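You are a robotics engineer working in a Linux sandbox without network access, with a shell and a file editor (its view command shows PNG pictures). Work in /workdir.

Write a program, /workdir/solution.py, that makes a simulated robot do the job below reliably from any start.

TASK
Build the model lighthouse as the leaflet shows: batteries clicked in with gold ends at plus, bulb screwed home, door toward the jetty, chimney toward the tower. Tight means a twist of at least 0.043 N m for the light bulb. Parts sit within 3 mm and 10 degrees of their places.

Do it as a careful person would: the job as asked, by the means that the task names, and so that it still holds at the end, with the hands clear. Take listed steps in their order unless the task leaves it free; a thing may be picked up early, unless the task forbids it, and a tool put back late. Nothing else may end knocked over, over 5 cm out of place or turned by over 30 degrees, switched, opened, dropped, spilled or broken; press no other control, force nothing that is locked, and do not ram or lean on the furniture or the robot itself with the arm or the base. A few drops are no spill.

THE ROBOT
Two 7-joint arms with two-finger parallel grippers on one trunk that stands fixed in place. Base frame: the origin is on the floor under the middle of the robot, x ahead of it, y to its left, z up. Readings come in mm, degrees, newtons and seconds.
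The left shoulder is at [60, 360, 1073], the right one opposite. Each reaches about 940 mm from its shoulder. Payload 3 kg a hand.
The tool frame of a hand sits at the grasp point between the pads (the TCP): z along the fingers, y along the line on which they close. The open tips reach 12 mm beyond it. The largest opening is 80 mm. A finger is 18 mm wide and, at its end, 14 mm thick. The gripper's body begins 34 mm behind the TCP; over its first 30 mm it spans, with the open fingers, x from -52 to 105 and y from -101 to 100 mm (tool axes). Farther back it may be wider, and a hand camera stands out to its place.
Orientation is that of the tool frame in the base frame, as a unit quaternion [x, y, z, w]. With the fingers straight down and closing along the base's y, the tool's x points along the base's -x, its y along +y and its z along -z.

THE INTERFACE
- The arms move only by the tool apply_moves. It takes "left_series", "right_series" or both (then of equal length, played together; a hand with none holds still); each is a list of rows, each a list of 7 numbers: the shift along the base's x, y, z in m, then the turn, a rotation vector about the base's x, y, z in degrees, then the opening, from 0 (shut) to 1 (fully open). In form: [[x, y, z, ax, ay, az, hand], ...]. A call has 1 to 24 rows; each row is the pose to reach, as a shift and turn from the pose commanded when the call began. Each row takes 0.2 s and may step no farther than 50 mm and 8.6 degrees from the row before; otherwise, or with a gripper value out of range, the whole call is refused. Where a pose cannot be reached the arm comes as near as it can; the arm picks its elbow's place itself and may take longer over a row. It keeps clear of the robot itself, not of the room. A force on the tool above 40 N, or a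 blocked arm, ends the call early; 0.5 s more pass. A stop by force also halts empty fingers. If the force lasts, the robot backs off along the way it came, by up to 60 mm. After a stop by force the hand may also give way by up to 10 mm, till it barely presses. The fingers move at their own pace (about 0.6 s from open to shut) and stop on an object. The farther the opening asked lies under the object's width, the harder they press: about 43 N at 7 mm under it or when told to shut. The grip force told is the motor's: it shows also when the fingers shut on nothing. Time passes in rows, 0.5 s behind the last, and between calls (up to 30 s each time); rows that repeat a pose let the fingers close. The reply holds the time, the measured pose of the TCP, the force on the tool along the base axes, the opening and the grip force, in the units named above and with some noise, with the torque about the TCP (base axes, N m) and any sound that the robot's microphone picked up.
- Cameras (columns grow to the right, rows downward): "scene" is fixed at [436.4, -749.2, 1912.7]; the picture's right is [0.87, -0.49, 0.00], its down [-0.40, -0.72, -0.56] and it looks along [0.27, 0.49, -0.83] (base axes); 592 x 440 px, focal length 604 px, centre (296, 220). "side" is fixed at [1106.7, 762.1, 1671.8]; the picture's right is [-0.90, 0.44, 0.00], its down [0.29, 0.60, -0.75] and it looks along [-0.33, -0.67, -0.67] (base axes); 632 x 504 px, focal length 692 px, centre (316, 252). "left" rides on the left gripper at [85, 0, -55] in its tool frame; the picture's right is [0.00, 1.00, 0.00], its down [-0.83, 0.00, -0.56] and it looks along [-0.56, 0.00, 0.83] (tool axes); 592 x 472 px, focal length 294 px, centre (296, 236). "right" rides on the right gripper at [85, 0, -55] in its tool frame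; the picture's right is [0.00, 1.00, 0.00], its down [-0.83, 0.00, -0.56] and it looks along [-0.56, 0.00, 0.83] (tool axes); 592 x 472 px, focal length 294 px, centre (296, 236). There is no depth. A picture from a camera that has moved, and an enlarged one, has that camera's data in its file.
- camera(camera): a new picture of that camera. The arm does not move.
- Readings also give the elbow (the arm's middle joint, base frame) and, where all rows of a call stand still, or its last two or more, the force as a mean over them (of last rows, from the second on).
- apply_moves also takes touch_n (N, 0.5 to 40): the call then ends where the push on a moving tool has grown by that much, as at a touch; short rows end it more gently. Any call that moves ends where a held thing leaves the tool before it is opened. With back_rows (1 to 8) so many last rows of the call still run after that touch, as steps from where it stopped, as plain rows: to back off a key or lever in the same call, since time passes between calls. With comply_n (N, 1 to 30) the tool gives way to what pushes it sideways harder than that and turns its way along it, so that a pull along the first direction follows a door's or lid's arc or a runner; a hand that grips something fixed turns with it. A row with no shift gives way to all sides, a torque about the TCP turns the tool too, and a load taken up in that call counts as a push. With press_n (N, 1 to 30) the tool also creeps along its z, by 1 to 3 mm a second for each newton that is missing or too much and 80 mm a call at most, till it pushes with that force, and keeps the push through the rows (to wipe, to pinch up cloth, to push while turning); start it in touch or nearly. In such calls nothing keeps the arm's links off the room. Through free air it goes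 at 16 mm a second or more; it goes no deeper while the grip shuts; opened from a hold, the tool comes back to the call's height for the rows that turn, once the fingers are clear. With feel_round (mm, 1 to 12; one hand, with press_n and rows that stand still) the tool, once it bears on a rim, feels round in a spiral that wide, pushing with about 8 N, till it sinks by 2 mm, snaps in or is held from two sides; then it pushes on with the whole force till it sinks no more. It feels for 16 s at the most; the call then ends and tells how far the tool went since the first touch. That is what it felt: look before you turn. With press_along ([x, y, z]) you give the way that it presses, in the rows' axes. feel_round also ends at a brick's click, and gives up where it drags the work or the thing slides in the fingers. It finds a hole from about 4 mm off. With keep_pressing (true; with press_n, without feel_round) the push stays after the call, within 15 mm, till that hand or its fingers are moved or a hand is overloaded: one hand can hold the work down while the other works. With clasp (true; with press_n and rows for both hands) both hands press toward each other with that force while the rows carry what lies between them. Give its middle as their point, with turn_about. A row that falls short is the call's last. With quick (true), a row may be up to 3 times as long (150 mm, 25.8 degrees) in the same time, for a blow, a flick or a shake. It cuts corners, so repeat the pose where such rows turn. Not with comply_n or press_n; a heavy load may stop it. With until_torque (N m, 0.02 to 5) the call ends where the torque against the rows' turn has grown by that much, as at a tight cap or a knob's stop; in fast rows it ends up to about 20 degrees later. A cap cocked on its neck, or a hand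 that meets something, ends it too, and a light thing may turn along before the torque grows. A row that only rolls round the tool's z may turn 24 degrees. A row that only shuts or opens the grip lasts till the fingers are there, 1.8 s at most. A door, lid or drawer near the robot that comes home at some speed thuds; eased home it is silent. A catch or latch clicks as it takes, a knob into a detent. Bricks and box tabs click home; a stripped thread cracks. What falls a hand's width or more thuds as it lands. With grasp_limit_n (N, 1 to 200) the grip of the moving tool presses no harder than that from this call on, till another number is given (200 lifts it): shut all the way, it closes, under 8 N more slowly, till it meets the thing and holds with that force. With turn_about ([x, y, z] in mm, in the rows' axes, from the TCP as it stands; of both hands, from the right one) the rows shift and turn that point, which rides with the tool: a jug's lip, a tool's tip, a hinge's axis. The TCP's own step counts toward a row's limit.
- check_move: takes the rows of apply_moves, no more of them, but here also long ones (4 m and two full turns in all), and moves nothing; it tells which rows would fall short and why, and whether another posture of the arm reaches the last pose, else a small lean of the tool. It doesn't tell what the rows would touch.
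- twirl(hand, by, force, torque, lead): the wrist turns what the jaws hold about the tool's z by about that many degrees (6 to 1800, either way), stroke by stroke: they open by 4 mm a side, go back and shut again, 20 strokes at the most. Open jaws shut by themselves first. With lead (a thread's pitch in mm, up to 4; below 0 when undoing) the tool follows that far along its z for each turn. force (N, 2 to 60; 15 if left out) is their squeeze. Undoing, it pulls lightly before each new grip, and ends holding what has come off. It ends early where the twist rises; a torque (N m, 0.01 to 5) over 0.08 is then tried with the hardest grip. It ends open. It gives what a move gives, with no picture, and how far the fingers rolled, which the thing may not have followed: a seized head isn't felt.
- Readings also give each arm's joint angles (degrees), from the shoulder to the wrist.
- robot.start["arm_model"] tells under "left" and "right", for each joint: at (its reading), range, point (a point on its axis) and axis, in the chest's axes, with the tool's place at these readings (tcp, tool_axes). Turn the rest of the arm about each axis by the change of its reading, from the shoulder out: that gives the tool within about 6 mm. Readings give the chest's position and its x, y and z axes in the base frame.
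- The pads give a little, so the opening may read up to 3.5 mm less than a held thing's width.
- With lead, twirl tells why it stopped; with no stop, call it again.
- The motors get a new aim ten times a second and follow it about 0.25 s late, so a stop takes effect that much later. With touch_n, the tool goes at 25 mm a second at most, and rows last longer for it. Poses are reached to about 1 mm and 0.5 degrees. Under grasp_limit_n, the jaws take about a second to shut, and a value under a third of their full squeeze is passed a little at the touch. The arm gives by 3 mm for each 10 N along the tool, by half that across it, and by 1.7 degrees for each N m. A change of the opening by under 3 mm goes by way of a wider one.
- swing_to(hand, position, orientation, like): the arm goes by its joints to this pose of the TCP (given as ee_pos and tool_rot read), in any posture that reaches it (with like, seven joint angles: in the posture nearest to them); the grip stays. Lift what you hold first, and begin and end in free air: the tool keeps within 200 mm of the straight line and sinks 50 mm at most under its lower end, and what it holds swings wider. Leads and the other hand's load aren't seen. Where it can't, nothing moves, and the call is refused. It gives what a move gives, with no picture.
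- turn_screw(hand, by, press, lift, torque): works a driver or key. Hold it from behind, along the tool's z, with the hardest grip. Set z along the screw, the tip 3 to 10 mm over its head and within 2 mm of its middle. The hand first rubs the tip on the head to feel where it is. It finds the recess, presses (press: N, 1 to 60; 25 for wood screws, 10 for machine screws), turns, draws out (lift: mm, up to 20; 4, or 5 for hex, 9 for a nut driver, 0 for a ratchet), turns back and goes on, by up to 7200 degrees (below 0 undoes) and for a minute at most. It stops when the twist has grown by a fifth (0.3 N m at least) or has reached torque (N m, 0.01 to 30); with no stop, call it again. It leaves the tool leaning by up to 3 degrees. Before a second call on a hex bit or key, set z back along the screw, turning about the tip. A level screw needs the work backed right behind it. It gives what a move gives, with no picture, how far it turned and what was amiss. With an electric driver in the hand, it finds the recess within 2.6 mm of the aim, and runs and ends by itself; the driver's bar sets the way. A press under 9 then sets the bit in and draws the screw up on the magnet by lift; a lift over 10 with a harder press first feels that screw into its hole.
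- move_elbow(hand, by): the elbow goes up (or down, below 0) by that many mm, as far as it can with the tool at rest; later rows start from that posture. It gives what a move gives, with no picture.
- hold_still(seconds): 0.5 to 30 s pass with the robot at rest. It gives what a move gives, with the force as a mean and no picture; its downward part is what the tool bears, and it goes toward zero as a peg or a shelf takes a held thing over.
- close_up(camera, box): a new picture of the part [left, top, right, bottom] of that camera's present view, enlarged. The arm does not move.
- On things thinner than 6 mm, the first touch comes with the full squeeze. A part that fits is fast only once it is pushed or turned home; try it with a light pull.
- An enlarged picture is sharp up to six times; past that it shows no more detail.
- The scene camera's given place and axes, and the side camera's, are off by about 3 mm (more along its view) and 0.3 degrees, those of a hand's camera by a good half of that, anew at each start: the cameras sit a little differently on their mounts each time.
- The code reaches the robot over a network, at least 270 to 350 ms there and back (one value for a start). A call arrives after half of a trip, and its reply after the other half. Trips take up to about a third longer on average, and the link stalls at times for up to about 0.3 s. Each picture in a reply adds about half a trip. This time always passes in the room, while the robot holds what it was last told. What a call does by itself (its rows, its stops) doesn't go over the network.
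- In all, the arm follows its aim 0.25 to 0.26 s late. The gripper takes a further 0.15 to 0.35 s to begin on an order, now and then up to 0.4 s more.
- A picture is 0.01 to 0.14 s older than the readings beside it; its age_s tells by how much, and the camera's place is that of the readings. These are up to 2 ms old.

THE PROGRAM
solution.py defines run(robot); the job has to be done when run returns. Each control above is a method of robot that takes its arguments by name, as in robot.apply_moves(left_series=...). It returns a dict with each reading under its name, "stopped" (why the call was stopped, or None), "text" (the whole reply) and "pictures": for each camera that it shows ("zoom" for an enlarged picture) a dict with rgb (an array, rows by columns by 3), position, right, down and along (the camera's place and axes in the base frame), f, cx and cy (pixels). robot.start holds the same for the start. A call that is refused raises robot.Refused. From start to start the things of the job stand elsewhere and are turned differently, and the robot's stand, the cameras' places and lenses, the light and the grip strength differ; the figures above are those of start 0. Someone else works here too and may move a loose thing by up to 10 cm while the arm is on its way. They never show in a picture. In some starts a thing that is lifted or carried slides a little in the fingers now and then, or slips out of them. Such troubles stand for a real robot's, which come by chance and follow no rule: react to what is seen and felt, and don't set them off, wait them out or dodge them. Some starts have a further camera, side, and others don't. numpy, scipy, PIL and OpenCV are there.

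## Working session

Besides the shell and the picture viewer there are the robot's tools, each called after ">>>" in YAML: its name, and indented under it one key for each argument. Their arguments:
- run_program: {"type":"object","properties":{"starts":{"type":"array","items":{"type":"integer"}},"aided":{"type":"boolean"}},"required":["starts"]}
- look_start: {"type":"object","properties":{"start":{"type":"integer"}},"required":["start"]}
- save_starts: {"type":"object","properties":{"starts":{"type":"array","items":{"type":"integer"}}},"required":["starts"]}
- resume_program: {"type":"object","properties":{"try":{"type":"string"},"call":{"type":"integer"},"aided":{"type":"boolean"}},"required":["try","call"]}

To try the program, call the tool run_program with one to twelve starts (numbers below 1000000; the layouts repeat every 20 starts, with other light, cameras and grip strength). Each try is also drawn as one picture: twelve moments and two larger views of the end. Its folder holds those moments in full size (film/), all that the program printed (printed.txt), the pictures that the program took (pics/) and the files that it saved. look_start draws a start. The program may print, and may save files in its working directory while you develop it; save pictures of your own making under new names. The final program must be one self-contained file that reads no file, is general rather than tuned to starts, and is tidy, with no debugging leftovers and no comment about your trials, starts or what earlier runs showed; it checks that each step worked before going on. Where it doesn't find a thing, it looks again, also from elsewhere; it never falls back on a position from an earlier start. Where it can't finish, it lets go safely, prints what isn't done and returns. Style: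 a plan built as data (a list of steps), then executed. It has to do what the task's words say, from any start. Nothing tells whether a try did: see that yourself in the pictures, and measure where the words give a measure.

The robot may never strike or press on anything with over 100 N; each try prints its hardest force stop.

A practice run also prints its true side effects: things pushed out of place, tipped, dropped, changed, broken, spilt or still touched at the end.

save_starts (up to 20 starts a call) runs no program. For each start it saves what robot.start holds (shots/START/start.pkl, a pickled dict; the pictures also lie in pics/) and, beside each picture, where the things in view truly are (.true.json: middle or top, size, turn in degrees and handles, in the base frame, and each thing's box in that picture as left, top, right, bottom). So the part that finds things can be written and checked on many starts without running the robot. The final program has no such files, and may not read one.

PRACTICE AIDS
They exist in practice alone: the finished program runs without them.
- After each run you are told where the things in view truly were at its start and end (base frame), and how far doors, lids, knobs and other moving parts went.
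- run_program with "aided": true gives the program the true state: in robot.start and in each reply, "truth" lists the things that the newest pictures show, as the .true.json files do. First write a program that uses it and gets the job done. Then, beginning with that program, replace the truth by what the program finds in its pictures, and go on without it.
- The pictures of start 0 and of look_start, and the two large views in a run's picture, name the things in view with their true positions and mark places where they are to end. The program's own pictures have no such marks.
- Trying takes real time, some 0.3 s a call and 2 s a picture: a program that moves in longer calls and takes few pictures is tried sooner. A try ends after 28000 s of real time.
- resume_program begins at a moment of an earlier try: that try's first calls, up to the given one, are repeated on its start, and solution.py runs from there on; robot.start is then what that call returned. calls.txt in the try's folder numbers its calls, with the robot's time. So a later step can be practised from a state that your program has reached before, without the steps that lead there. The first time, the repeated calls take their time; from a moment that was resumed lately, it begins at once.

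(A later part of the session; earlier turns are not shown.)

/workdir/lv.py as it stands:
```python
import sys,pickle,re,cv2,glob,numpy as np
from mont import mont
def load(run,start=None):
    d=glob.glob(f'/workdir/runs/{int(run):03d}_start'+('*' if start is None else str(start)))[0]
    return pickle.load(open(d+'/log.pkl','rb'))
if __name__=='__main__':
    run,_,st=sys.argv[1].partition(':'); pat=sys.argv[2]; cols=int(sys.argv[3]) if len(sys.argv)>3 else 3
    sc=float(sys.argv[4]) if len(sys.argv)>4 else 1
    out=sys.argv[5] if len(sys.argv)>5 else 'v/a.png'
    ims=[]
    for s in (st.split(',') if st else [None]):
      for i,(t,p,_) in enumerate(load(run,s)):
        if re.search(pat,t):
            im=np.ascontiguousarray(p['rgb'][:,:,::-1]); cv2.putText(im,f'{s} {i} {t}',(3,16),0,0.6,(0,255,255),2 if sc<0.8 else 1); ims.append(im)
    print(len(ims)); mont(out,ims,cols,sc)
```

```bash
cd /workdir && ls . src dev runs && cat src/1_geometry.py src/2_kit.py
```

```text
.:
dev
lv.py
mont.py
pics
runs
shots
solution.py
src
start0
v

dev:
base.py
c1.py
cal.pkl
e1.py
e2.py
e3.py
e4.py
e5.py
e6.py
e7.py
e8.py
m1.py
m2.py
m3.py
m4.py
m5.py
t0.py
t1.py
t2.py
t3.py
t4.py
t5.py
t6.py
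t7.py
vis0.py

runs:
002_start12
003_start12
004_start12
005_start12
006_start12
007_start12
008_start12
009_start12
010_start12
011_start12
012_start12
013_start0
013_start1
013_start10
013_start11
013_start2
013_start3
013_start4
013_start5
013_start6
013_start7
013_start8
013_start9

src:
1_geometry.py
2_kit.py
3_sight.py
"""Builds the model lighthouse of the leaflet.

The parts are found in the hand cameras' pictures by fitting edge models of them. PLAN lists
the leaflet's steps; for each, a grasp is planned, the part is fetched and set in its seat,
and the result is checked. Lengths are in mm, angles in degrees, poses are 4x4 matrices.
"""
import itertools
from dataclasses import dataclass

import cv2
import numpy as np
from numpy.linalg import inv, norm
from scipy.spatial import ConvexHull
from scipy.spatial.transform import Rotation

UP = np.array([0.0, 0.0, 1.0])


class Trouble(Exception):
    """Something did not go as meant; the message says what was seen or felt."""


# ---------------------------------------------------------------- geometry

def frame(at=(0, 0, 0), turn=(0, 0, 0)):
    """The pose at a point, turned by a rotation vector."""
    pose = np.eye(4)
    pose[:3, :3] = Rotation.from_rotvec(turn, degrees=True).as_matrix()
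    pose[:3, 3] = at
    return pose


def spin(angle):
    return frame(turn=(0, 0, angle))


def raised(pose, height):
    return frame((0, 0, height)) @ pose


def apply(pose, points):
    return np.asarray(points) @ pose[:3, :3].T + pose[:3, 3]


def turn_between(start, end):
    return Rotation.from_matrix(end[:3, :3] @ start[:3, :3].T).as_rotvec(degrees=True)


def heading(vector):
    return np.degrees(np.arctan2(vector[1], vector[0]))


def wrap(angle):
    return (angle + 180) % 360 - 180


def rect(length, width, z, x=0, y=0):
    corners = ((-1, -1), (1, -1), (1, 1), (-1, 1))
    return [(x + i * length / 2, y + j * width / 2, z) for i, j in corners]


def ring(diameter, z, x=0, y=0, sides=32):
    angles = np.arange(sides) * 2 * np.pi / sides
    return [(x + diameter / 2 * np.cos(a), y + diameter / 2 * np.sin(a), z) for a in angles]


def block(length, width, bottom, top, x=0, y=0):
    return rect(length, width, bottom, x, y) + rect(length, width, top, x, y)


def lathe(*profile, x=0, y=0, sides=32):
    """A round solid through rings given as (diameter, height)."""
    return [point for diameter, z in profile for point in ring(diameter, z, x, y, sides)]


class Shape:
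    """Convex solids, and outlines marked on them as (corners, normal of the face)."""

    def __init__(self, solids, marks=(), see_through=False, spacing=1.5):
        self.faces, edges = [], []
        for corners in map(np.array, solids):
            hull = ConvexHull(corners)
            if not see_through:
                self.faces.append(np.unique(hull.equations.round(5), axis=0))
            for i, (triangle, neighbours) in enumerate(zip(hull.simplices, hull.neighbors)):
                for k, j in enumerate(neighbours):
                    n, m = hull.equations[[i, j], :3]
                    if i < j and n @ m < 0.9999:
                        edges.append((*corners[np.delete(triangle, k)], n, m, n @ m < 0.68))
        for outline, normal in marks:
            path = np.array(outline + outline[:len(outline) > 2], float)
            edges += [(a, b, normal, normal, True) for a, b in zip(path, path[1:])]
        samples = []
        for a, b, n, m, sharp in edges:
            count = max(1, round(norm(b - a) / spacing))
            samples += [np.r_[a + (b - a) * (i + 0.5) / count, (b - a) / norm(b - a), n, m, sharp]
                        for i in range(count)]
        self.samples = np.array(samples)
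        points = self.samples[:, :3]
        self.cloud = points[np.unique((points / 4).round(), axis=0, return_index=True)[1]]
        self.low, self.high = points.min(0), points.max(0)
        self.middle = (self.low + self.high) / 2
        self.radius = norm(points - self.middle, axis=1).max()

    def hides(self, eye, points):
        """Which of the points lie behind or within the solids, seen from the eye."""
        hidden = np.zeros(len(points), bool)
        for faces in self.faces:
            at_point = points @ faces[:, :3].T + faces[:, 3] + 0.05
            at_eye = faces[:, :3] @ eye + faces[:, 3] + 0.05
            with np.errstate(divide="ignore", invalid="ignore"):
                crossing = at_point / (at_point - at_eye)
            enters = np.where(at_point > 0, np.where(at_eye > 0, 2, crossing), 0).max(1)
            leaves = np.where((at_eye > 0) & (at_point <= 0), crossing, 1).min(1)
            hidden |= enters < leaves
        return hidden

    def edges(self, eye):
        """Points on the edges and silhouettes visible from the eye, and their directions."""
        rows = self.samples
        to_eye = eye - rows[:, :3]
        one, other = (to_eye * rows[:, 6:9]).sum(1) > 0, (to_eye * rows[:, 9:12]).sum(1) > 0
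        rows = rows[(one != other) | (one & other & (rows[:, 12] > 0))]
        rows = rows[~self.hides(eye, rows[:, :3])]
        return rows[:, :3], rows[:, 3:6]


# ---------------------------------------------------------------- the kit

# Ranges of hue (degrees), saturation, and brightness against the picture's median.
COLOURS = {
    "red": ((-15, 12), (0.55, 1), (0.1, 9)),
    "gold": ((30, 55), (0.6, 1), (0.3, 9)),
    "wood": ((20, 55), (0.15, 0.7), (0.25, 9)),
    "cream": ((36, 100), (0.04, 0.42), (0.45, 9)),
    "green": ((110, 172), (0.3, 1), (0.05, 9)),
    "blue": ((195, 250), (0.28, 1), (0.05, 9)),
    "white": ((-15, 345), (0, 0.3), (0.55, 9)),
    "grey": ((-15, 345), (0, 0.3), (0.2, 9)),
    "black": ((-15, 345), (0, 1), (0, 0.55)),
}


@dataclass(frozen=True)
class Grip:
    """A way to hold a part, in the part's frame."""
    width: float
    low: float          # height of the fingers' lowest corner
    across: float = 90  # direction in which the fingers close
    aside: float = 0    # shift from the part's middle in that direction
    gap: float = 16     # how much wider the fingers come down


@dataclass(frozen=True, eq=False)
class Kind:
    """A kind of part. Its frame sits in the middle of its underside."""
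    name: str
    shape: Shape
    paint: list         # (colour, points on its surface)
    grips: list = ()
    symmetry: int = 0   # in how many turns about z it looks the same; 0 if it is round
    rest: float = 0     # its height over the board as it lies ready
    squeeze: float = 15

    def colours_from(self, eye):
        """The painted points that are in plain sight from an eye given in the part's frame."""
        eyes = eye + 0.08 * norm(eye) * np.array([(1, 0, 0), (-1, 0, 0), (0, 1, 0), (0, -1, 0)])
        for colour, points in self.paint:
            points = np.array(points, float)
            hidden = np.any([self.shape.hides(e, points + 3 * (e - points) / norm(e))
                             for e in eyes], axis=0)
            if not hidden.all():
                yield colour, points[~hidden]


def dots(diameter, z, x=0, y=0):
    return ring(diameter, z, x, y, sides=8)


def along_x(points, height):
    """Lays what was turned about z along x, with its axis at that height."""
    return [(z, x, y + height) for x, y, z in points]


def drum(name, size, colour):
    top = size - 4.8
    shape = Shape([lathe((size, 0), (top, 24))], [(ring(15.2, 24), UP)])
    return Kind(name, shape, [(colour, dots(top - 7, 24) + dots(23, 24))], [Grip(size - 2.5, 11)])


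def cross(x, y, z):
    arm = [(4.5, 1.2, 0), (1.2, 1.2, 0), (1.2, 4.5, 0)]
    return [tuple(p) for k in range(4) for p in apply(frame((x, y, z), (0, 0, 90 * k)), arm)]


def wall_mark(left, right, bottom, top):
    corners = ((left, bottom), (right, bottom), (right, top), (left, top))
    return [(x, -28, z) for x, z in corners], (0, -1, 0)


POST, HOLDER, BAYS = (-52, 20), (42, 20), (8, 32)
ROCK_TOP = [(75.5, -16), (-9.5, -25.6), (-68, -19.9), (-85.5, 1.3), (-87, 33), (-68, 57),
            (16.8, 60.9), (81.4, 53.6), (85.3, 10)]

ISLAND = Kind(
    "island",
    Shape([block(183.7, 135.9, 0, 9.3),
           [(x * k, (y - 19.6) * j + 19.6, z) for x, y in ROCK_TOP
            for k, j, z in ((1, 1, 24), (1.031, 1.049, 9))],
           block(60, 45, 24, 27.3, *HOLDER),
           *([(HOLDER[0] + end * x, y, z) for y in (-2, 42)
              for x, z in ((26, 27.3), (30, 27.3), (30, 39), (28, 39))] for end in (-1, 1)),
           *(block(8, 3, 27.3, 34.3, HOLDER[0], y + side) for y in BAYS for side in (-8.8, 8.8)),
           *(lathe((5, 9), (5, 16), (2, 20), x=x, y=-49, sides=12) for x in (10, 60)),
           lathe((14, 24), (14, 151.5), (12, 154), x=POST[0], y=POST[1])],
          [(ring(10.6, 154, *POST), UP),
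           *((cross(HOLDER[0] + 18, y, 27.3), UP) for y in BAYS),
           *((rect(9, 2.4, 27.3, HOLDER[0] - 18, y), UP) for y in BAYS)]),
    [("blue", [(x, y, 9) for x in (-80, -45, -10, 35, 80) for y in (-58, -40)]),
     ("grey", rect(50, 40, 24, -30, 18) + rect(20, 60, 24, -10, 18))],
    symmetry=1)

BATTERY = Kind(
    "battery",
    Shape([along_x(lathe((13.2, -24.6), (14.2, -24), (14.2, 23.5), (13.2, 24.1)), 7.1),
           along_x(lathe((5, 22), (5, 25.2), sides=12), 7.1)],
          [(along_x(ring(14.2, 9, sides=24) * 2, 7.1)[k:k + 2],
            along_x(ring(2, 0, sides=24), 0)[k]) for k in range(24)]),
    [("blue", rect(20, 7, 13.3, -7) + rect(7, 7, 13.3, -7)), ("gold", rect(6, 6, 13.6, 16.5))],
    [Grip(14.2, 3.8, gap=14)], symmetry=1, rest=0.4)

JETTY = Kind(
    "jetty",
    Shape([block(74, 24, 0, 13)],
          [([(6.17 * k, -12, 13), (6.17 * k, 12, 13)], UP) for k in range(-5, 6)]),
    [("wood", rect(55, 14, 13) + rect(18, 14, 13))],
    [Grip(74, 3, across=0), Grip(24, 3)], symmetry=2)

COTTAGE = Kind(
    "cottage",
    Shape([block(70, 4.2, 0, 32, y=-25.9), block(70, 4.2, 0, 32, y=25.9),
           block(4, 56, 0, 32, x=-33), block(4, 56, 0, 32, x=33)],
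          [wall_mark(14, 26, 1, 24), wall_mark(-9, 3, 15.5, 24), wall_mark(-27, -15, 15.5, 24)]),
    [("white", rect(66, 52, 32) + rect(22, 52, 32) + rect(66, 18, 32)),
     ("green", [(x, -28, z) for x in (18, 22) for z in (9, 12, 15)]),
     ("grey", [(x, 28, z) for x in (-18, -22) for z in (9, 12, 15)])],
    [Grip(56, 14), Grip(70, 14, across=0)], symmetry=1)

ROOF = Kind(
    "roof",
    Shape([block(76, 58, 6, 15) + rect(60, 16.5, 30),
           block(5, 5, 30, 37.5, x=-18) + rect(2, 2, 40, x=-18)]),
    [("red", rect(68, 48, 18.6) + rect(20, 48, 18.6) + rect(8, 6, 30, 18)),
     ("wood", rect(1.5, 1.5, 40, -18))],
    [Grip(58, 6.5)], symmetry=1)

CHIMNEY = Kind(
    "chimney",
    Shape([block(14, 14, 0, 20), lathe((8, 20), (7, 26), sides=20)]),
    [("black", rect(2.5, 2.5, 26)), ("wood", rect(10.5, 10.5, 20))],
    [Grip(14, 9)], symmetry=4, squeeze=10)

DRUMS = [drum(name, 58 - 4.8 * k, ("red", "white")[k % 2]) for k, name in enumerate(
    ("widest drum", "wide drum", "middling drum", "narrow drum", "narrowest drum"))]

GALLERY = Kind(
    "gallery",
    Shape([lathe((54, 0), (54, 15))], [(ring(44, 15), UP)]),
    [("black", dots(49, 15) + dots(36, 15))],
    [Grip(54, 3), Grip(6, 8.5, aside=23.7, gap=12)])

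BULB = Kind(
    "bulb",
    Shape([lathe((13, 9.5), (18, 12), (17.7, 23.6), (14.4, 27.7), (7.5, 30.5), sides=24),
           lathe((9.4, 0), (9.4, 10), sides=16)]),
    [("cream", dots(10, 29.5))],
    [Grip(18, 14.5)], rest=3, squeeze=10)

LANTERN = Kind(
    "lantern",
    Shape([lathe((38, 0), (38, 34))],
          [(ring(32, 34), UP), (ring(32, 0), UP), (ring(38, 0), UP)], see_through=True),
    [], [Grip(38, 15)], squeeze=10)

DOME = Kind(
    "dome",
    Shape([lathe((43.6, 7.7), (43.6, 16.4), (6.1, 30.2)),
           lathe((6.1, 30.2), (8.1, 33.2), (3.8, 37), sides=16), lathe((28, 0), (31, 7.7))]),
    [("green", dots(32, 20.7)), ("gold", rect(2, 2, 37))],
    [Grip(43.6, 6.5)])
```

```bash
cd /workdir && cat src/3_sight.py dev/c1.py dev/t0.py
```

```text
# ---------------------------------------------------------------- sight

class View:
    """A picture and the pose of its camera. Screens are (shape, pose) that may hide things."""

    def __init__(self, picture, pose, screens=()):
        self.pose, self.screens = pose, list(screens)
        self.f, self.centre = picture["f"], np.array([picture["cx"], picture["cy"]]) - 0.5
        self.image = cv2.GaussianBlur(picture["rgb"].astype(np.float32), (0, 0), 0.8)
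        self.size = np.array(self.image.shape[1::-1])
        hue, saturation, value = cv2.split(cv2.cvtColor(self.image, cv2.COLOR_RGB2HSV))
        self.tones = (hue + 15) % 360 - 15, saturation, value / np.quantile(value, 0.6)

    def pixels(self, seen):
        """Where points given in the camera's frame appear."""
        return self.centre + self.f * seen[..., :2] / np.maximum(seen[..., 2:], 1)

    def inside(self, pixels, margin=3):
        return ((pixels > margin) & (pixels < self.size - 1 - margin)).all(-1)

    def sample(self, image, pixels):
        return cv2.remap(image, pixels.astype(np.float32), None, cv2.INTER_LINEAR)

    def mask(self, colour):
        within = [(low <= tone) & (tone <= high)
                  for tone, (low, high) in zip(self.tones, COLOURS[colour])]
        return np.all(within, axis=0).astype(np.float32)

    def shows(self, seen):
        """Which points, given in the camera's frame, are in the picture and not screened."""
        shown = self.inside(self.pixels(seen))
        for shape, pose in self.screens:
            into = inv(pose) @ self.pose
            shown[shown] = ~shape.hides(into[:3, 3], apply(into, seen[shown]))
        return shown

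    def normals(self, seen, directions):
        along = self.pixels(seen + 0.01 * directions) - self.pixels(seen)
        return along[:, ::-1] * [-1, 1] / (norm(along, axis=1, keepdims=True) + 1e-9)

    def match(self, shape, place, reach):
        """Pairs the edges of a shape, placed in the camera's frame, with edges in the picture.

        Gives the shape's points, the pixels found, the normals there, weights and mm per pixel.
        """
        points, directions = shape.edges(inv(place)[:3, 3])
        shown = self.shows(apply(place, points))
        if shown.sum() < 12:
            raise Trouble("the thing is out of the camera's sight")
        points, seen = points[shown], apply(place, points[shown])
        pixels, normals = self.pixels(seen), self.normals(seen, directions[shown] @ place[:3, :3].T)
        scale = seen[:, 2] / self.f
        span = int(max(3, reach / np.median(scale))) + 1
        steps = np.arange(-span, span + 1)
        across = pixels[:, None] + steps[:, None] * normals[:, None]
        sideways = 1.5 * normals[:, None, ::-1] * [1, -1]
        profile = sum(self.sample(self.image, across + k * sideways) for k in (-1, 0, 1)) / 3
        slope = norm(profile[:, 2:] - profile[:, :-2], axis=2)
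        contrast = slope / (profile[:, 1:-1].mean(2) + 40)
        peaks = (slope[:, 1:-1] >= slope[:, 2:]) & (slope[:, 1:-1] > slope[:, :-2])
        merit = np.sqrt(contrast[:, 1:-1]) * peaks * np.exp(-(steps[2:-2] / span) ** 2)
        row, best = np.arange(len(points)), merit.argmax(1) + 1
        a, b, c = (slope[row, best + k] for k in (-1, 0, 1))
        offset = steps[best + 1] + np.clip((a - c) / np.minimum(a - 2 * b + c, -1e-6), -1, 1) / 2
        weights = np.clip(contrast[row, best] / 0.2, 0, 1) * (merit.max(1) > 0)
        return points, pixels + offset[:, None] * normals, normals, weights, scale

    def colouring(self, kind, pose):
        """For each colour of a part that can be seen, the share of it that the picture has."""
        place = inv(self.pose) @ pose
        shares = {}
        for colour, points in kind.colours_from(inv(place)[:3, 3]):
            seen = apply(place, points)
            pixels = self.pixels(seen[self.shows(seen)])
            if len(pixels):
                shares[colour] = self.sample(self.mask(colour), pixels[None]).mean()
        return shares

    def spot(self, kind, floor, taken, count=3):
        """The likeliest poses of a part that stands on the floor, clear of the things taken."""
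        step = 2 + kind.shape.radius // 40
        offsets = np.arange(-400, 400, step)
        grid = np.array([*np.meshgrid(offsets, offsets)]).reshape(2, -1).T + self.pose[:2, 3]
        grid = np.c_[grid, np.full(len(grid), floor + kind.rest)]
        into = inv(self.pose)
        seen = apply(into, grid + kind.shape.middle)
        grid = grid[self.inside(self.pixels(seen)) & (seen[:, 1] < 0.27 * seen[:, 2])]
        for shape, pose in taken:
            grid = grid[(abs(apply(inv(pose), grid) - shape.middle)[:, :2]
                         > (shape.high - shape.middle)[:2]).any(1)]
        if not len(grid):
            return []
        origins = apply(into, grid).astype(np.float32)
        typical = np.median(origins, axis=0)
        strength = self.edge_strength(step * self.f / typical[2])
        masks = [(self.mask(colour), points) for colour, points in kind.colours_from(1e4 * UP)]
        points, directions = kind.shape.edges(1e4 * UP)
        chosen = np.linspace(0, len(points) - 1, 70).astype(int)
        turns = int(1.3 * kind.shape.radius / kind.symmetry) + 2 if kind.symmetry else 1
        best, best_yaw = np.zeros(len(grid)), np.zeros(len(grid))
        for yaw in np.arange(turns) * 360 / turns / max(kind.symmetry, 1):
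            turn = (into @ spin(yaw))[:3, :3].T
            alive, score = np.arange(len(grid)), np.ones(len(grid))

            def at(offsets):
                pixels = self.pixels(origins[alive, None] + offsets @ turn).round().astype(int)
                return tuple(np.clip(pixels, 0, self.size - 1).T[::-1])

            for mask, painted in masks:
                share = mask[at(painted)].mean(0)
                alive, score = alive[share > 0.45], (score * np.sqrt(share))[share > 0.45]
            normals = self.normals(typical + points[chosen] @ turn, directions[chosen] @ turn)
            bins = (heading(normals.T) / 22.5).round().astype(int) % 8
            score = score * strength[(bins[:, None], *at(points[chosen]))].mean(0)
            better = score > best[alive]
            best[alive[better]], best_yaw[alive[better]] = score[better], yaw
        poses = []
        while len(poses) < count and best.max() > 0.1:
            top = best.argmax()
            poses.append(frame(grid[top], (0, 0, best_yaw[top])))
            best[norm(grid - grid[top], axis=1) < 12] = 0
        return poses

    def edge_strength(self, slack):
        """For eight directions of its normal, how clear an edge lies within slack pixels."""
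        image = np.log(cv2.GaussianBlur(self.image, (0, 0), slack / 5) + 40)
        dx, dy = (cv2.Scharr(image, -1, *order) / 16 for order in ((1, 0), (0, 1)))
        slopes = [norm(np.cos(a) * dx + np.sin(a) * dy, axis=2) for a in np.arange(8) * np.pi / 8]
        window = np.ones((2 * int(slack / 2) + 1,) * 2)
        maps = np.array([cv2.dilate(np.maximum(slopes[k] - slopes[k - 4], 0), window)
                         for k in range(8)])
        maps = maps / (maps + 0.1)
        return maps - 0.5 * maps.mean(0)


def fit(sights, spread, start, reaches=(3, 2, 1, 0.6, 0.4)):
    """The numbers that best lay shapes on their pictures, and the share of edges that agree.

    A sight is (view, shape, place); place turns the numbers into the shape's pose in the
    camera's frame. The numbers are expected to lie within spread of zero.
    """
    numbers, prior = start, 1 / np.square(spread)
    for reach in reaches:
        matches = [(view, place, view.match(shape, place(numbers), reach))
                   for view, shape, place in sights]

        def misses(x):
            return np.concatenate([
                ((view.pixels(apply(place(x), points)) - found) * normals).sum(1) * scale
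                for view, place, (points, found, normals, _, scale) in matches])

        trust = np.concatenate([match[3] for _, _, match in matches])
        miss, change = misses(numbers), 0 * numbers
        slopes = np.array([misses(numbers + 0.01 * e) - miss for e in np.eye(len(spread))]).T / 0.01
        for tolerance in (1, 0.6, 0.4, 0.3, 0.3):
            weights = trust / (1 + ((miss + slopes @ change) / (tolerance * reach)) ** 2) ** 2
            change = -np.linalg.solve(slopes.T @ (slopes * weights[:, None]) + np.diag(prior),
                                      slopes.T @ (weights * miss) + prior * numbers)
        numbers = numbers + change
    return numbers, np.mean(np.sqrt(trust) * (abs(miss + slopes @ change) < 0.35))


def locate(view, kind, guess, spread, axes=np.eye(4)):
    """Refines a part's pose by shifts and turns along those axes. Gives it with its quality."""
    pivot = axes.copy()
    pivot[:3, 3] = apply(guess, kind.shape.middle)
    before, after = inv(view.pose) @ pivot, inv(pivot) @ guess
    spread = np.maximum(spread, 1e-3)

    def place(x):
        return before @ frame(x[:3], x[3:]) @ after

    best, best_quality, chance = np.zeros(6), 0, np.random.default_rng(0)
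    for stray in np.linspace(0, 1.2, 24):
        start = best / 2 + stray * spread * chance.uniform(-1, 1, 6)
        try:
            numbers, agreement = fit([(view, kind.shape, place)], spread, start)
        except Trouble:
            continue
        shares = view.colouring(kind, view.pose @ place(numbers)).values()
        quality = agreement * np.prod([0.4 + 0.6 * share for share in shares])
        if quality > best_quality:
            best, best_quality = numbers, quality
        if best_quality > 1 - stray / 2 - 0.15:
            break
    return view.pose @ place(best), best_quality


import pickle
FD=np.diag([-1.,1,-1,1])
def tp(at,yaw,roll=0,tilt=0): return frame(at)@spin(yaw)@frame(turn=(roll,tilt,0))@FD
def run(robot):
    last=[robot.start]; log=[]
    def pose(h):
        T=frame(last[0][h+'_ee_pos']); T[:3,:3]=Rotation.from_quat(last[0][h+'_tool_rot']).as_matrix(); return T
    def stance(T,h):
        z=T[:3,2]; ax=np.cross(-UP,z); a=np.degrees(np.arcsin(norm(ax))); rv=ax/(norm(ax)+1e-9)*a
        yaw=heading((frame(turn=-rv)@T@FD)[:3,0]); c=-45 if h=='left' else 45
        yaw=c+wrap(yaw-c); l=spin(-yaw)[:3,:3]@rv
        return np.r_[T[:3,3],yaw,l[:2]]
    def go(h,T):
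        a,b=stance(pose(h),h),stance(T,h); n=int(max(norm((b-a)[:3])/40,norm((b-a)[3:])/8))+1
        P=[tp(s[:3],*s[3:]) for s in np.linspace(a,b,n+1)]
        for i in range(0,n,20):
            last[0]=robot.apply_moves(**{h+'_series':[[*(p[:3,3]-P[i][:3,3])/1000,*turn_between(P[i],p),1] for p in P[i+1:i+21]]})
        print(h,(pose(h)[:3,3]-T[:3,3]).round(1),last[0][h+'_joint angles'],last[0]['stopped'])
    def keep(t,p): log.append((t,p,{k:v for k,v in last[0].items() if k not in('pictures','text','arm_model','truth')}))
    def shot(h,t):
        p=robot.camera(camera=h)['pictures'][h]; keep(t,p); return p
    def zoom(h,t,X,rad):
        q=apply(inv(pose(h)),X)-[85,0,-55]; z=q@[-.56,0,.83]; u=np.array([296+294*q[1]/z,236+294*(q@[-.83,0,-.56])/z]); r=max(294*rad/z,39)
        b=[max(0,u[0]-r*1.25),max(0,u[1]-r),min(592,u[0]+r*1.25),min(472,u[1]+r)]
        if b[2]-b[0]<40 or b[3]-b[1]<40: return
        keep(t,robot.close_up(camera=h,box=[int(round(v)) for v in b])['pictures']['zoom'])
    for h,s in(('left',1),('right',-1)): keep('start_'+h,robot.start['pictures'][h])
    for h,s in(('left',1),('right',-1)):
        go(h,tp((700,s*200,1040),-s*180,0,20))
    parts=dict(cottage=(845,-290),roof=(755,-292),chimney=(687,-355),jetty=(683,-280),d1=(850,95),d2=(760,30),d3=(825,170),d4=(760,108),d5=(747,175),gallery=(850,8),lantern=(840,-390),dome=(765,-392),bat1=(690,130),bat2=(690,40),bulb=(695,-415))
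    for h,s in(('left',1),('right',-1)):
        shot(h,'survey_'+h)
        for n,p in parts.items():
            if (p[1]>-100)==(s>0): zoom(h,n+'_'+h,[*p,760],55)
    for h,s in(('left',1),('right',-1)): go(h,tp((450,s*450,1050),-s*90))
    P=np.array([740,-120,790.])
    for h,s in(('left',1),('right',-1)):
        hd=heading(P-[60,s*360,0])
        for i,(y,lean) in enumerate(((-180,35),(-180,12),(-90,12),(0,12),(80,12))):
            T=spin(hd)@frame(turn=(0,-lean,0))@spin(s*y)@FD; T[:3,3]=P-190*T[:3,2]
            go(h,T); zoom(h,'cal%d_'%i+h,P,105)
        zoom(h,'fingers_'+h,pose(h)[:3,3],50)
        go(h,tp((450,s*450,1050),-s*90))
    pickle.dump(log,open('log.pkl','wb'))
import sys,time; sys.path[:0]=['/workdir']
exec(''.join(open('/workdir/src/'+f).read() for f in ('1_geometry.py','2_kit.py','3_sight.py')))
from lv import load; from mont import mont
np.set_printoptions(precision=2,suppress=True,linewidth=170)
def given(p):
    T=frame(p['position']); T[:3,:3]=Rotation.from_matrix(np.array([p['right'],p['down'],p['along']]).T).as_matrix(); return T
def overlay(v,shape,T,im=None):
    im=np.ascontiguousarray(v.image[:,:,::-1]).astype(np.uint8) if im is None else im
    C=inv(v.pose)@T; p,_=shape.edges(inv(C)[:3,3]); q=apply(C,p); q=q[v.shows(q)]
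    for u in v.pixels(q): cv2.circle(im,tuple(np.round(u*16).astype(int).tolist()),14,(255,0,255),-1,cv2.LINE_AA,4)
    return im
TRUE=dict(cottage=(COTTAGE,845,-290),roof=(ROOF,755,-292),chimney=(CHIMNEY,687,-355),jetty=(JETTY,683,-280),d1=(DRUMS[0],850,95),d2=(DRUMS[1],760,30),d3=(DRUMS[2],825,170),d4=(DRUMS[3],760,108),d5=(DRUMS[4],747,175),gallery=(GALLERY,850,8),lantern=(LANTERN,840,-390),dome=(DOME,765,-392),bat1=(BATTERY,690,130),bat2=(BATTERY,690,40),bulb=(BULB,695,-415),island=(ISLAND,740,-120))
MOUNT=frame((85,0,-55)); a=np.array([-.5617,0,.8273]); a/=norm(a); MOUNT[:3,:3]=np.array([[0,1,0],np.cross(a,[0,1,0]),a]).T
def tool(st,h):
    T=frame(st[h+'_ee_pos']); T[:3,:3]=Rotation.from_quat(st[h+'_tool_rot']).as_matrix(); return T
def calib(s,h,use=range(5),kind=None,guess=None):
    kind=kind or ISLAND
    L={t:(p,st) for t,p,st in load(13,s)}
    tags=[f'cal{i}_{h}' for i in use]
    off=np.mean([(given(L[t][0])@inv(MOUNT))[:3,3]-L[t][1][h+'_ee_pos'] for t in tags+['start_'+h]],0)
    V=[View(L[t][0],frame(-off)@given(L[t][0])) for t in tags]
    I=frame((740,-120,748.2),(0,0,-90)) if guess is None else guess
    isl=lambda x:I@frame(x[:3],(0,0,x[3])); mnt=lambda x:frame(x[4:7],x[7:])
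    x,q=fit([(v,kind.shape,lambda x,v=v:inv(v.pose@mnt(x))@isl(x)) for v in V],[10,10,10,3,2,2,2,.4,.4,.4],np.zeros(10),(6,4,3,2,1,.6,.4))
    for v in V: v.pose=v.pose@mnt(x)
    return off,mnt(x),isl(x),x,q,V,L
def score(v,shape,T):
    C=inv(v.pose)@T; p,t=shape.edges(inv(C)[:3,3]); q=apply(C,p); ok=v.shows(q); q=q[ok]; u=v.pixels(q); n=v.normals(q,t[ok]@C[:3,:3].T)
    k=max(1,.12*v.f/np.median(q[:,2])); g=lambda xy:v.sample(v.image,xy[None])[0]
    return np.sqrt(norm(g(u+k*n)-g(u-k*n),axis=1)).mean()
def tune(make,P,VT,spans=(1.5,.6,.3),fixed=()):
    P=np.array(P,float)
    for sp in spans:
        for i in range(len(P)):
            if i in fixed: continue
            ds=np.linspace(-sp,sp,9); e=np.eye(len(P))[i]
            sc=[np.mean([score(v,s,T) for v,T in VT]) for s in [make(P+d*e) for d in ds]]
            P[i]+=ds[np.argmax(sc)]
    return P.round(2)
```

```bash
cd /workdir && cat dev/base.py && cat dev/e7.py dev/e8.py && cat lv.py mont.py && python3 - <<'E'
import pickle
s=pickle.load(open('shots/0/start.pkl','rb'))
print({k:v for k,v in s.items() if k not in('pictures',)})
E
```

```text
import numpy as np, pickle, time, cv2
from scipy.spatial.transform import Rotation as Rot
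np.set_printoptions(precision=2, suppress=True, linewidth=160)
def toolR(yaw=0., lean=0., head=0.):
    """fingers down; rolled by yaw about vertical, then leaned by lean toward heading head"""
    R0=np.diag([-1.,1.,-1.])
    h=np.radians(head)
    ax=np.array([np.sin(h),-np.cos(h),0])
    return Rot.from_rotvec(ax*np.radians(lean)).as_matrix()@Rot.from_euler('z',yaw,degrees=True).as_matrix()@R0
class Bot:
    def __init__(s,robot):
        s.r=robot; s.last=robot.start; s.open={'left':1.,'right':1.}; s.log=[]; s.cmd={h:s.pose(h) for h in s.open}
    def pose(s,h):
        return np.array(s.last[h+'_ee_pos'],float), Rot.from_quat(s.last[h+'_tool_rot']).as_matrix()
    def call(s,name,**k):
        r=getattr(s.r,name)(**k)
        if 'left_ee_pos' in r: s.last=r
        return r
    def move(s,h,p=None,R=None,op=None,step=40.,rstep=8.,hold=0,**k):
        p0,R0=s.cmd[h]
        p=p0 if p is None else np.array(p,float); R=R0 if R is None else R
        if op is not None: s.open[h]=op
        rv=Rot.from_matrix(R@R0.T).as_rotvec(degrees=True); d=p-p0
        n=max(1,int(np.ceil(max(np.linalg.norm(d)/step,np.linalg.norm(rv)/rstep))))
        while n+hold>24:
            f=20/n
            r=s.call('apply_moves',**{h+'_series':[list(d*i/n/1000)+list(rv*i/n)+[s.open[h]] for i in range(1,21)]},**k)
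            if r['stopped']: s.cmd[h]=s.pose(h); return r
            s.cmd[h]=(p0+d*f,Rot.from_rotvec(rv*f,degrees=True).as_matrix()@R0)
            return s.move(h,p,R,op,step,rstep,hold,**k)
        rows=[list(d*i/n/1000)+list(rv*i/n)+[s.open[h]] for i in range(1,n+1)]
        rows+=[rows[-1]]*hold
        r=s.call('apply_moves',**{h+'_series':rows},**k)
        p1,R1=s.pose(h)
        s.cmd[h]=(p1,R1) if r['stopped'] or np.linalg.norm(p1-p)>6 or 'press_n' in k or 'comply_n' in k else (p,R)
        print('mv',p,'e',p1-p,'F',r[h+'_contact_force'],'w',r[h+'_gripper_width'],'q4 %.0f'%r[h+'_joint angles'][3],*extra(r))
        return r
    def keep(s,tag,pic):
        s.log.append((tag,pic,{k:v for k,v in s.last.items() if k not in('pictures','text','arm_model')}))
    def shot(s,cam,tag=''):
        p=s.call('camera',camera=cam)['pictures'][cam]; s.keep(tag,p); return p
    def zoom(s,cam,pic,X,rad,tag=''):
        u,z=proj(pic,np.array(X,float)); r=rad*pic['f']/z
        H,W=pic['rgb'].shape[:2]
        b=[max(0,u[0]-r*W/H),max(0,u[1]-r),min(W,u[0]+r*W/H),min(H,u[1]+r)]
        p=s.r.close_up(camera=cam,box=[int(round(v)) for v in b])['pictures']['zoom']; s.keep(tag,p); return p
    def save(s,f='log.pkl'):
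        pickle.dump(s.log,open(f,'wb'))
def proj(pic,X):
    d=X-pic['position']; z=d@pic['along']
    return np.stack([pic['cx']+pic['f']*(d@pic['right'])/z,pic['cy']+pic['f']*(d@pic['down'])/z],-1),z
def ray(pic,u):
    u=np.asarray(u,float)
    return np.asarray(pic['along'])+((u[...,0:1]-pic['cx'])*pic['right']+(u[...,1:2]-pic['cy'])*pic['down'])/pic['f']
def onz(pic,u,z):
    d=ray(pic,u); return pic['position']+d*((z-pic['position'][2])/d[...,2:3])

def extra(r):
    return [l.replace('the force on the tool changed by as much as was asked; the commanded pose now lies on the row\'s line, as far along as the tool got','TOUCH') for l in r['text'].split('\n') if l.strip() and not l.startswith(('left_','right_','chest','time_s','left joints','right joints'))]

def truth(b,names=None):
    r=b.r.camera(camera='scene')
    for t in r['truth']:
        if names is None or any(n in t['name'] for n in names): print('   T',t['name'],t['centre'],t.get('yaw'),t.get('tilt'))
    return r['pictures']['scene']
def exact(b,h,p,R=None,tol=.6):
    p=np.array(p,float); b.move(h,p,R,hold=2)
    for i in range(3):
        e=b.pose(h)[0]-p
        if np.linalg.norm(e[:2])<tol: break
        b.move(h,b.cmd[h][0]-e*[.7,.7,0],hold=2)
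def pick(b,h,p,R,w,op,force=15,up=930,tag=''):
    print('--- pick',tag)
    p=np.array(p,float)
    b.move(h,[p[0],p[1],max(up,b.cmd[h][0][2])],R,op=op/80)
    exact(b,h,p+[0,0,25])
    b.move(h,[*b.cmd[h][0][:2],p[2]],step=5,touch_n=4)
    b.move(h,op=0,hold=1,grasp_limit_n=force)
    b.move(h,p+[0,0,20],step=10)
    b.move(h,[p[0],p[1],up])
    pic=b.shot(h,tag+'_heldfull'); b.zoom(h,pic,b.pose(h)[0]+[0,0,-6],40,tag+'_held')
def put(b,h,p,R,op,clear=18,up=930,tag='',touch=6,comply=1.5):
    print('--- put',tag)
    p=np.array(p,float)
    b.move(h,[p[0],p[1],up],R)
    exact(b,h,p+[0,0,clear])
    b.move(h,[*b.cmd[h][0][:2],p[2]-3],step=3,touch_n=touch,comply_n=comply)
    print('   above seat',b.pose(h)[0]-p)
    pic=b.shot(h,tag+'_infull'); b.zoom(h,pic,b.pose(h)[0]+[0,0,-12],45,tag+'_in')
    b.move(h,op=op/80,hold=1)
    b.move(h,b.cmd[h][0]+[0,0,30],step=10)
    pic=b.shot(h,tag+'_afterfull'); b.zoom(h,pic,p+[0,0,-12],45,tag+'_after')
def run(robot):
    b=Bot(robot); h='left'; post=[760,-68]
    b.open={'left':1,'right':1}
    try:
        hd=-36; t=np.radians(hd); left=np.array([-np.sin(t),np.cos(t),0]); R=toolR(hd-180,33,hd)
        p=np.array([850,8,756.5+15])+23.7*left
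        pick(b,h,p,R,0,18,tag='rim',up=850,force=10)
        p2=np.array([760,90,756.5+15])+23.7*left
        put(b,h,p2,R,18,up=850,tag='rim')
        truth(b,['gall'])
        R=toolR(-200,20,-20)
        pick(b,h,[760,90,764.5],R,0,72,tag='gallery',up=940)
        put(b,h,[*post,908.5],toolR(-211,20,-31),68,clear=16,up=940,tag='gallery')
        b.move(h,[*post,970])
        b.move(h,[600,200,1050],toolR(-120))
        b.move(h,[450,400,1050],toolR(-90))
        truth(b,['gall'])
        h='right'
        pick(b,h,[695,-415,778],toolR(0),0,36,tag='bulb',up=970,force=10)
        R=toolR(20)
        b.move(h,[*post,970],R)
        exact(b,h,[*post,778-751+902+6])
        b.move(h,[*b.cmd[h][0][:2],915],step=2,touch_n=3,comply_n=1.5)
        truth(b,['bulb'])
        pic=b.shot(h,'f'); b.zoom(h,pic,b.pose(h)[0]+[0,0,-12],35,'bulb_in')
    finally: b.save()
def run(robot):
    b=Bot(robot); h='right'; post=[760,-68]
    b.open={'left':1,'right':0}
    try:
        for by,f,t in ((1440,10,.06),(90,10,.06),(90,10,.06),(90,15,.075),(90,15,.1),(90,15,.15),(90,15,.25),(90,15,.4)):
            r=b.call('twirl',hand=h,by=by,force=f,torque=t,lead=1.8)
            print(by,f,t,r['time_s'],extra(r),r['right_ee_pos'],r['right_joint angles'][6])
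            b.cmd[h]=b.pose(h)
            truth(b,['bulb'])
        pic=b.shot(h,'f'); b.zoom(h,pic,b.pose(h)[0]+[0,0,-12],35,'bulb_in')
    finally: b.save()
import sys,pickle,re,cv2,glob,numpy as np
from mont import mont
def load(run,start=None):
    d=glob.glob(f'/workdir/runs/{int(run):03d}_start'+('*' if start is None else str(start)))[0]
    return pickle.load(open(d+'/log.pkl','rb'))
if __name__=='__main__':
    run,_,st=sys.argv[1].partition(':'); pat=sys.argv[2]; cols=int(sys.argv[3]) if len(sys.argv)>3 else 3
    sc=float(sys.argv[4]) if len(sys.argv)>4 else 1
    out=sys.argv[5] if len(sys.argv)>5 else 'v/a.png'
    ims=[]
    for s in (st.split(',') if st else [None]):
      for i,(t,p,_) in enumerate(load(run,s)):
        if re.search(pat,t):
            im=np.ascontiguousarray(p['rgb'][:,:,::-1]); cv2.putText(im,f'{s} {i} {t}',(3,16),0,0.6,(0,255,255),2 if sc<0.8 else 1); ims.append(im)
    print(len(ims)); mont(out,ims,cols,sc)
import sys, cv2, numpy as np
def mont(out, files, cols=3, scale=1.0, label=True):
    ims=[cv2.imread(f) if isinstance(f,str) else f for f in files]
    h=max(i.shape[0] for i in ims); w=max(i.shape[1] for i in ims)
    T=[]
    for f,i in zip(files,ims):
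        t=np.zeros((h,w,3),np.uint8); t[:i.shape[0],:i.shape[1]]=i
        if scale!=1: t=cv2.resize(t,None,fx=scale,fy=scale,interpolation=cv2.INTER_AREA if scale<1 else cv2.INTER_CUBIC)
        if label and isinstance(f,str): cv2.putText(t,f.split('/')[-1][:-4],(3,14),0,0.5,(0,255,255),1)
        T.append(t)
    while len(T)%cols: T.append(T[0]*0)
    cv2.imwrite(out,np.vstack([np.hstack(T[k:k+cols]) for k in range(0,len(T),cols)]))
if __name__=='__main__':
    mont(sys.argv[1],sys.argv[4:],int(sys.argv[2]),float(sys.argv[3]))
{'stopped': None, 'text': 'time_s: 0.0\nleft_ee_pos: [508.0, 208.1, 1069.6]\nleft_tool_rot: [0.001, 1.0, 0.0, 0.0]\nleft_contact_force: [-0.4, 0.4, -0.1]\nleft_ft_torque: [-0.03, 0.03, 0.01]\nleft_gripper_width: 79.9\nleft_gripper_force: 0.0\nleft_joint angles: [11.1, -12.6, 7.3, 132.9, 1.8, 59.7, 17.2]\nleft_elbow: [70.5, 348.3, 1400.2]\nright_ee_pos: [488.6, -257.5, 1032.3]\nright_tool_rot: [0.0, 1.0, 0.0, 0.0]\nright_contact_force: [1.0, 0.2, -0.3]\nright_ft_torque: [-0.04, 0.02, -0.01]\nright_gripper_width: 79.7\nright_gripper_force: 0.0\nright_joint angles: [5.8, -15.8, 7.4, 141.8, 2.5, 53.8, 11.6]\nright_elbow: [52.5, -351.9, 1398.3]\nchest position: [-0.2, -0.0, 1073.1]\nchest axes: [[1.0, -0.0004, 0.0], [0.0004, 1.0, 0.0], [0.0, 0.0, 1.0]]', 'time_s': 0.0, 'left_ee_pos': [508.0, 208.1, 1069.6], 'left_tool_rot': [0.001, 1.0, 0.0, 0.0], 'left_contact_force': [-0.4, 0.4, -0.1], 'left_ft_torque': [-0.03, 0.03, 0.01], 'left_gripper_width': 79.9, 'left_gripper_force': 0.0, 'left_joint angles': [11.1, -12.6, 7.3, 132.9, 1.8, 59.7, 17.2], 'left_elbow': [70.5, 348.3, 1400.2], 'right_ee_pos': [488.6, -257.5, 1032.3], 'right_tool_rot': [0.0, 1.0, 0.0, 0.0], 'right_contact_force': [1.0, 0.2, -0.3], 'right_ft_torque': [-0.04, 0.02, -0.01], 'right_gripper_width':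 79.7, 'right_gripper_force': 0.0, 'right_joint angles': [5.8, -15.8, 7.4, 141.8, 2.5, 53.8, 11.6], 'right_elbow': [52.5, -351.9, 1398.3], 'chest position': [-0.2, -0.0, 1073.1], 'chest axes': [[1.0, -0.0004, 0.0], [0.0004, 1.0, 0.0], [0.0, 0.0, 1.0]], 'arm_model': {'left': {'at': [11.08, -12.63, 7.29, 132.9, 1.84, 59.65, 17.24], 'range': [[-164.0, 164.0], [-99.0, 99.0], [-164.0, 164.0], [6.0, 174.0], [-164.0, 164.0], [-33.0, 179.0], [-209.0, 119.0]], 'point': [[60.0, 360.0, 0.0], [60.0, 360.0, 0.0], [-7.8, 373.3, 308.4], [68.5, 347.7, 326.2], [424.0, 234.4, 203.4], [424.0, 234.4, 203.4], [508.0, 208.3, 96.4]], 'axis': [[0.0, 0.0, -1.0], [0.1922, 0.9814, 0.0], [0.2146, -0.042, -0.9758], [0.3122, 0.9496, 0.0278], [-0.8241, 0.2562, 0.5053], [0.2969, 0.9549, 0.0], [0.0, 0.0, 1.0]], 'slides': [False, False, False, False, False, False, False], 'tcp': [508.0, 208.3, -3.6], 'tool_axes': [[-1.0, 0.0005, 0.0], [0.0005, 1.0, 0.0], [0.0, 0.0, -1.0]]}, 'right': {'at': [5.84, -15.76, 7.45, 141.83, 2.5, 53.82, 11.56], 'range': [[-164.0, 164.0], [-99.0, 99.0], [-164.0, 164.0], [6.0, 174.0], [-164.0, 164.0], [-33.0, 179.0], [-209.0, 119.0]], 'point': [[60.0, -360.0, 0.0], [60.0, -360.0, 0.0], [-25.4, -368.7, 304.1], [51.9, -350.1, 326.3], [402.5, -274.9, 166.2], [402.5, -274.9, 166.2], [488.7, -257.3, 59.2]], 'axis': [[0.0, 0.0, 1.0], [-0.1017, 0.9948, 0.0], [-0.2702, -0.0276, 0.9624], [-0.225, 0.9737, -0.0352], [0.7909, 0.1614, -0.5903], [-0.1999, 0.9798, 0.0], [0.0, 0.0, -1.0]], 'slides': [False, False, False, False, False, False, False], 'tcp': [488.7, -257.3, -40.8], 'tool_axes': [[-1.0, 0.0004, 0.0], [0.0004, 1.0, 0.0], [0.0, 0.0, -1.0]]}}}
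```

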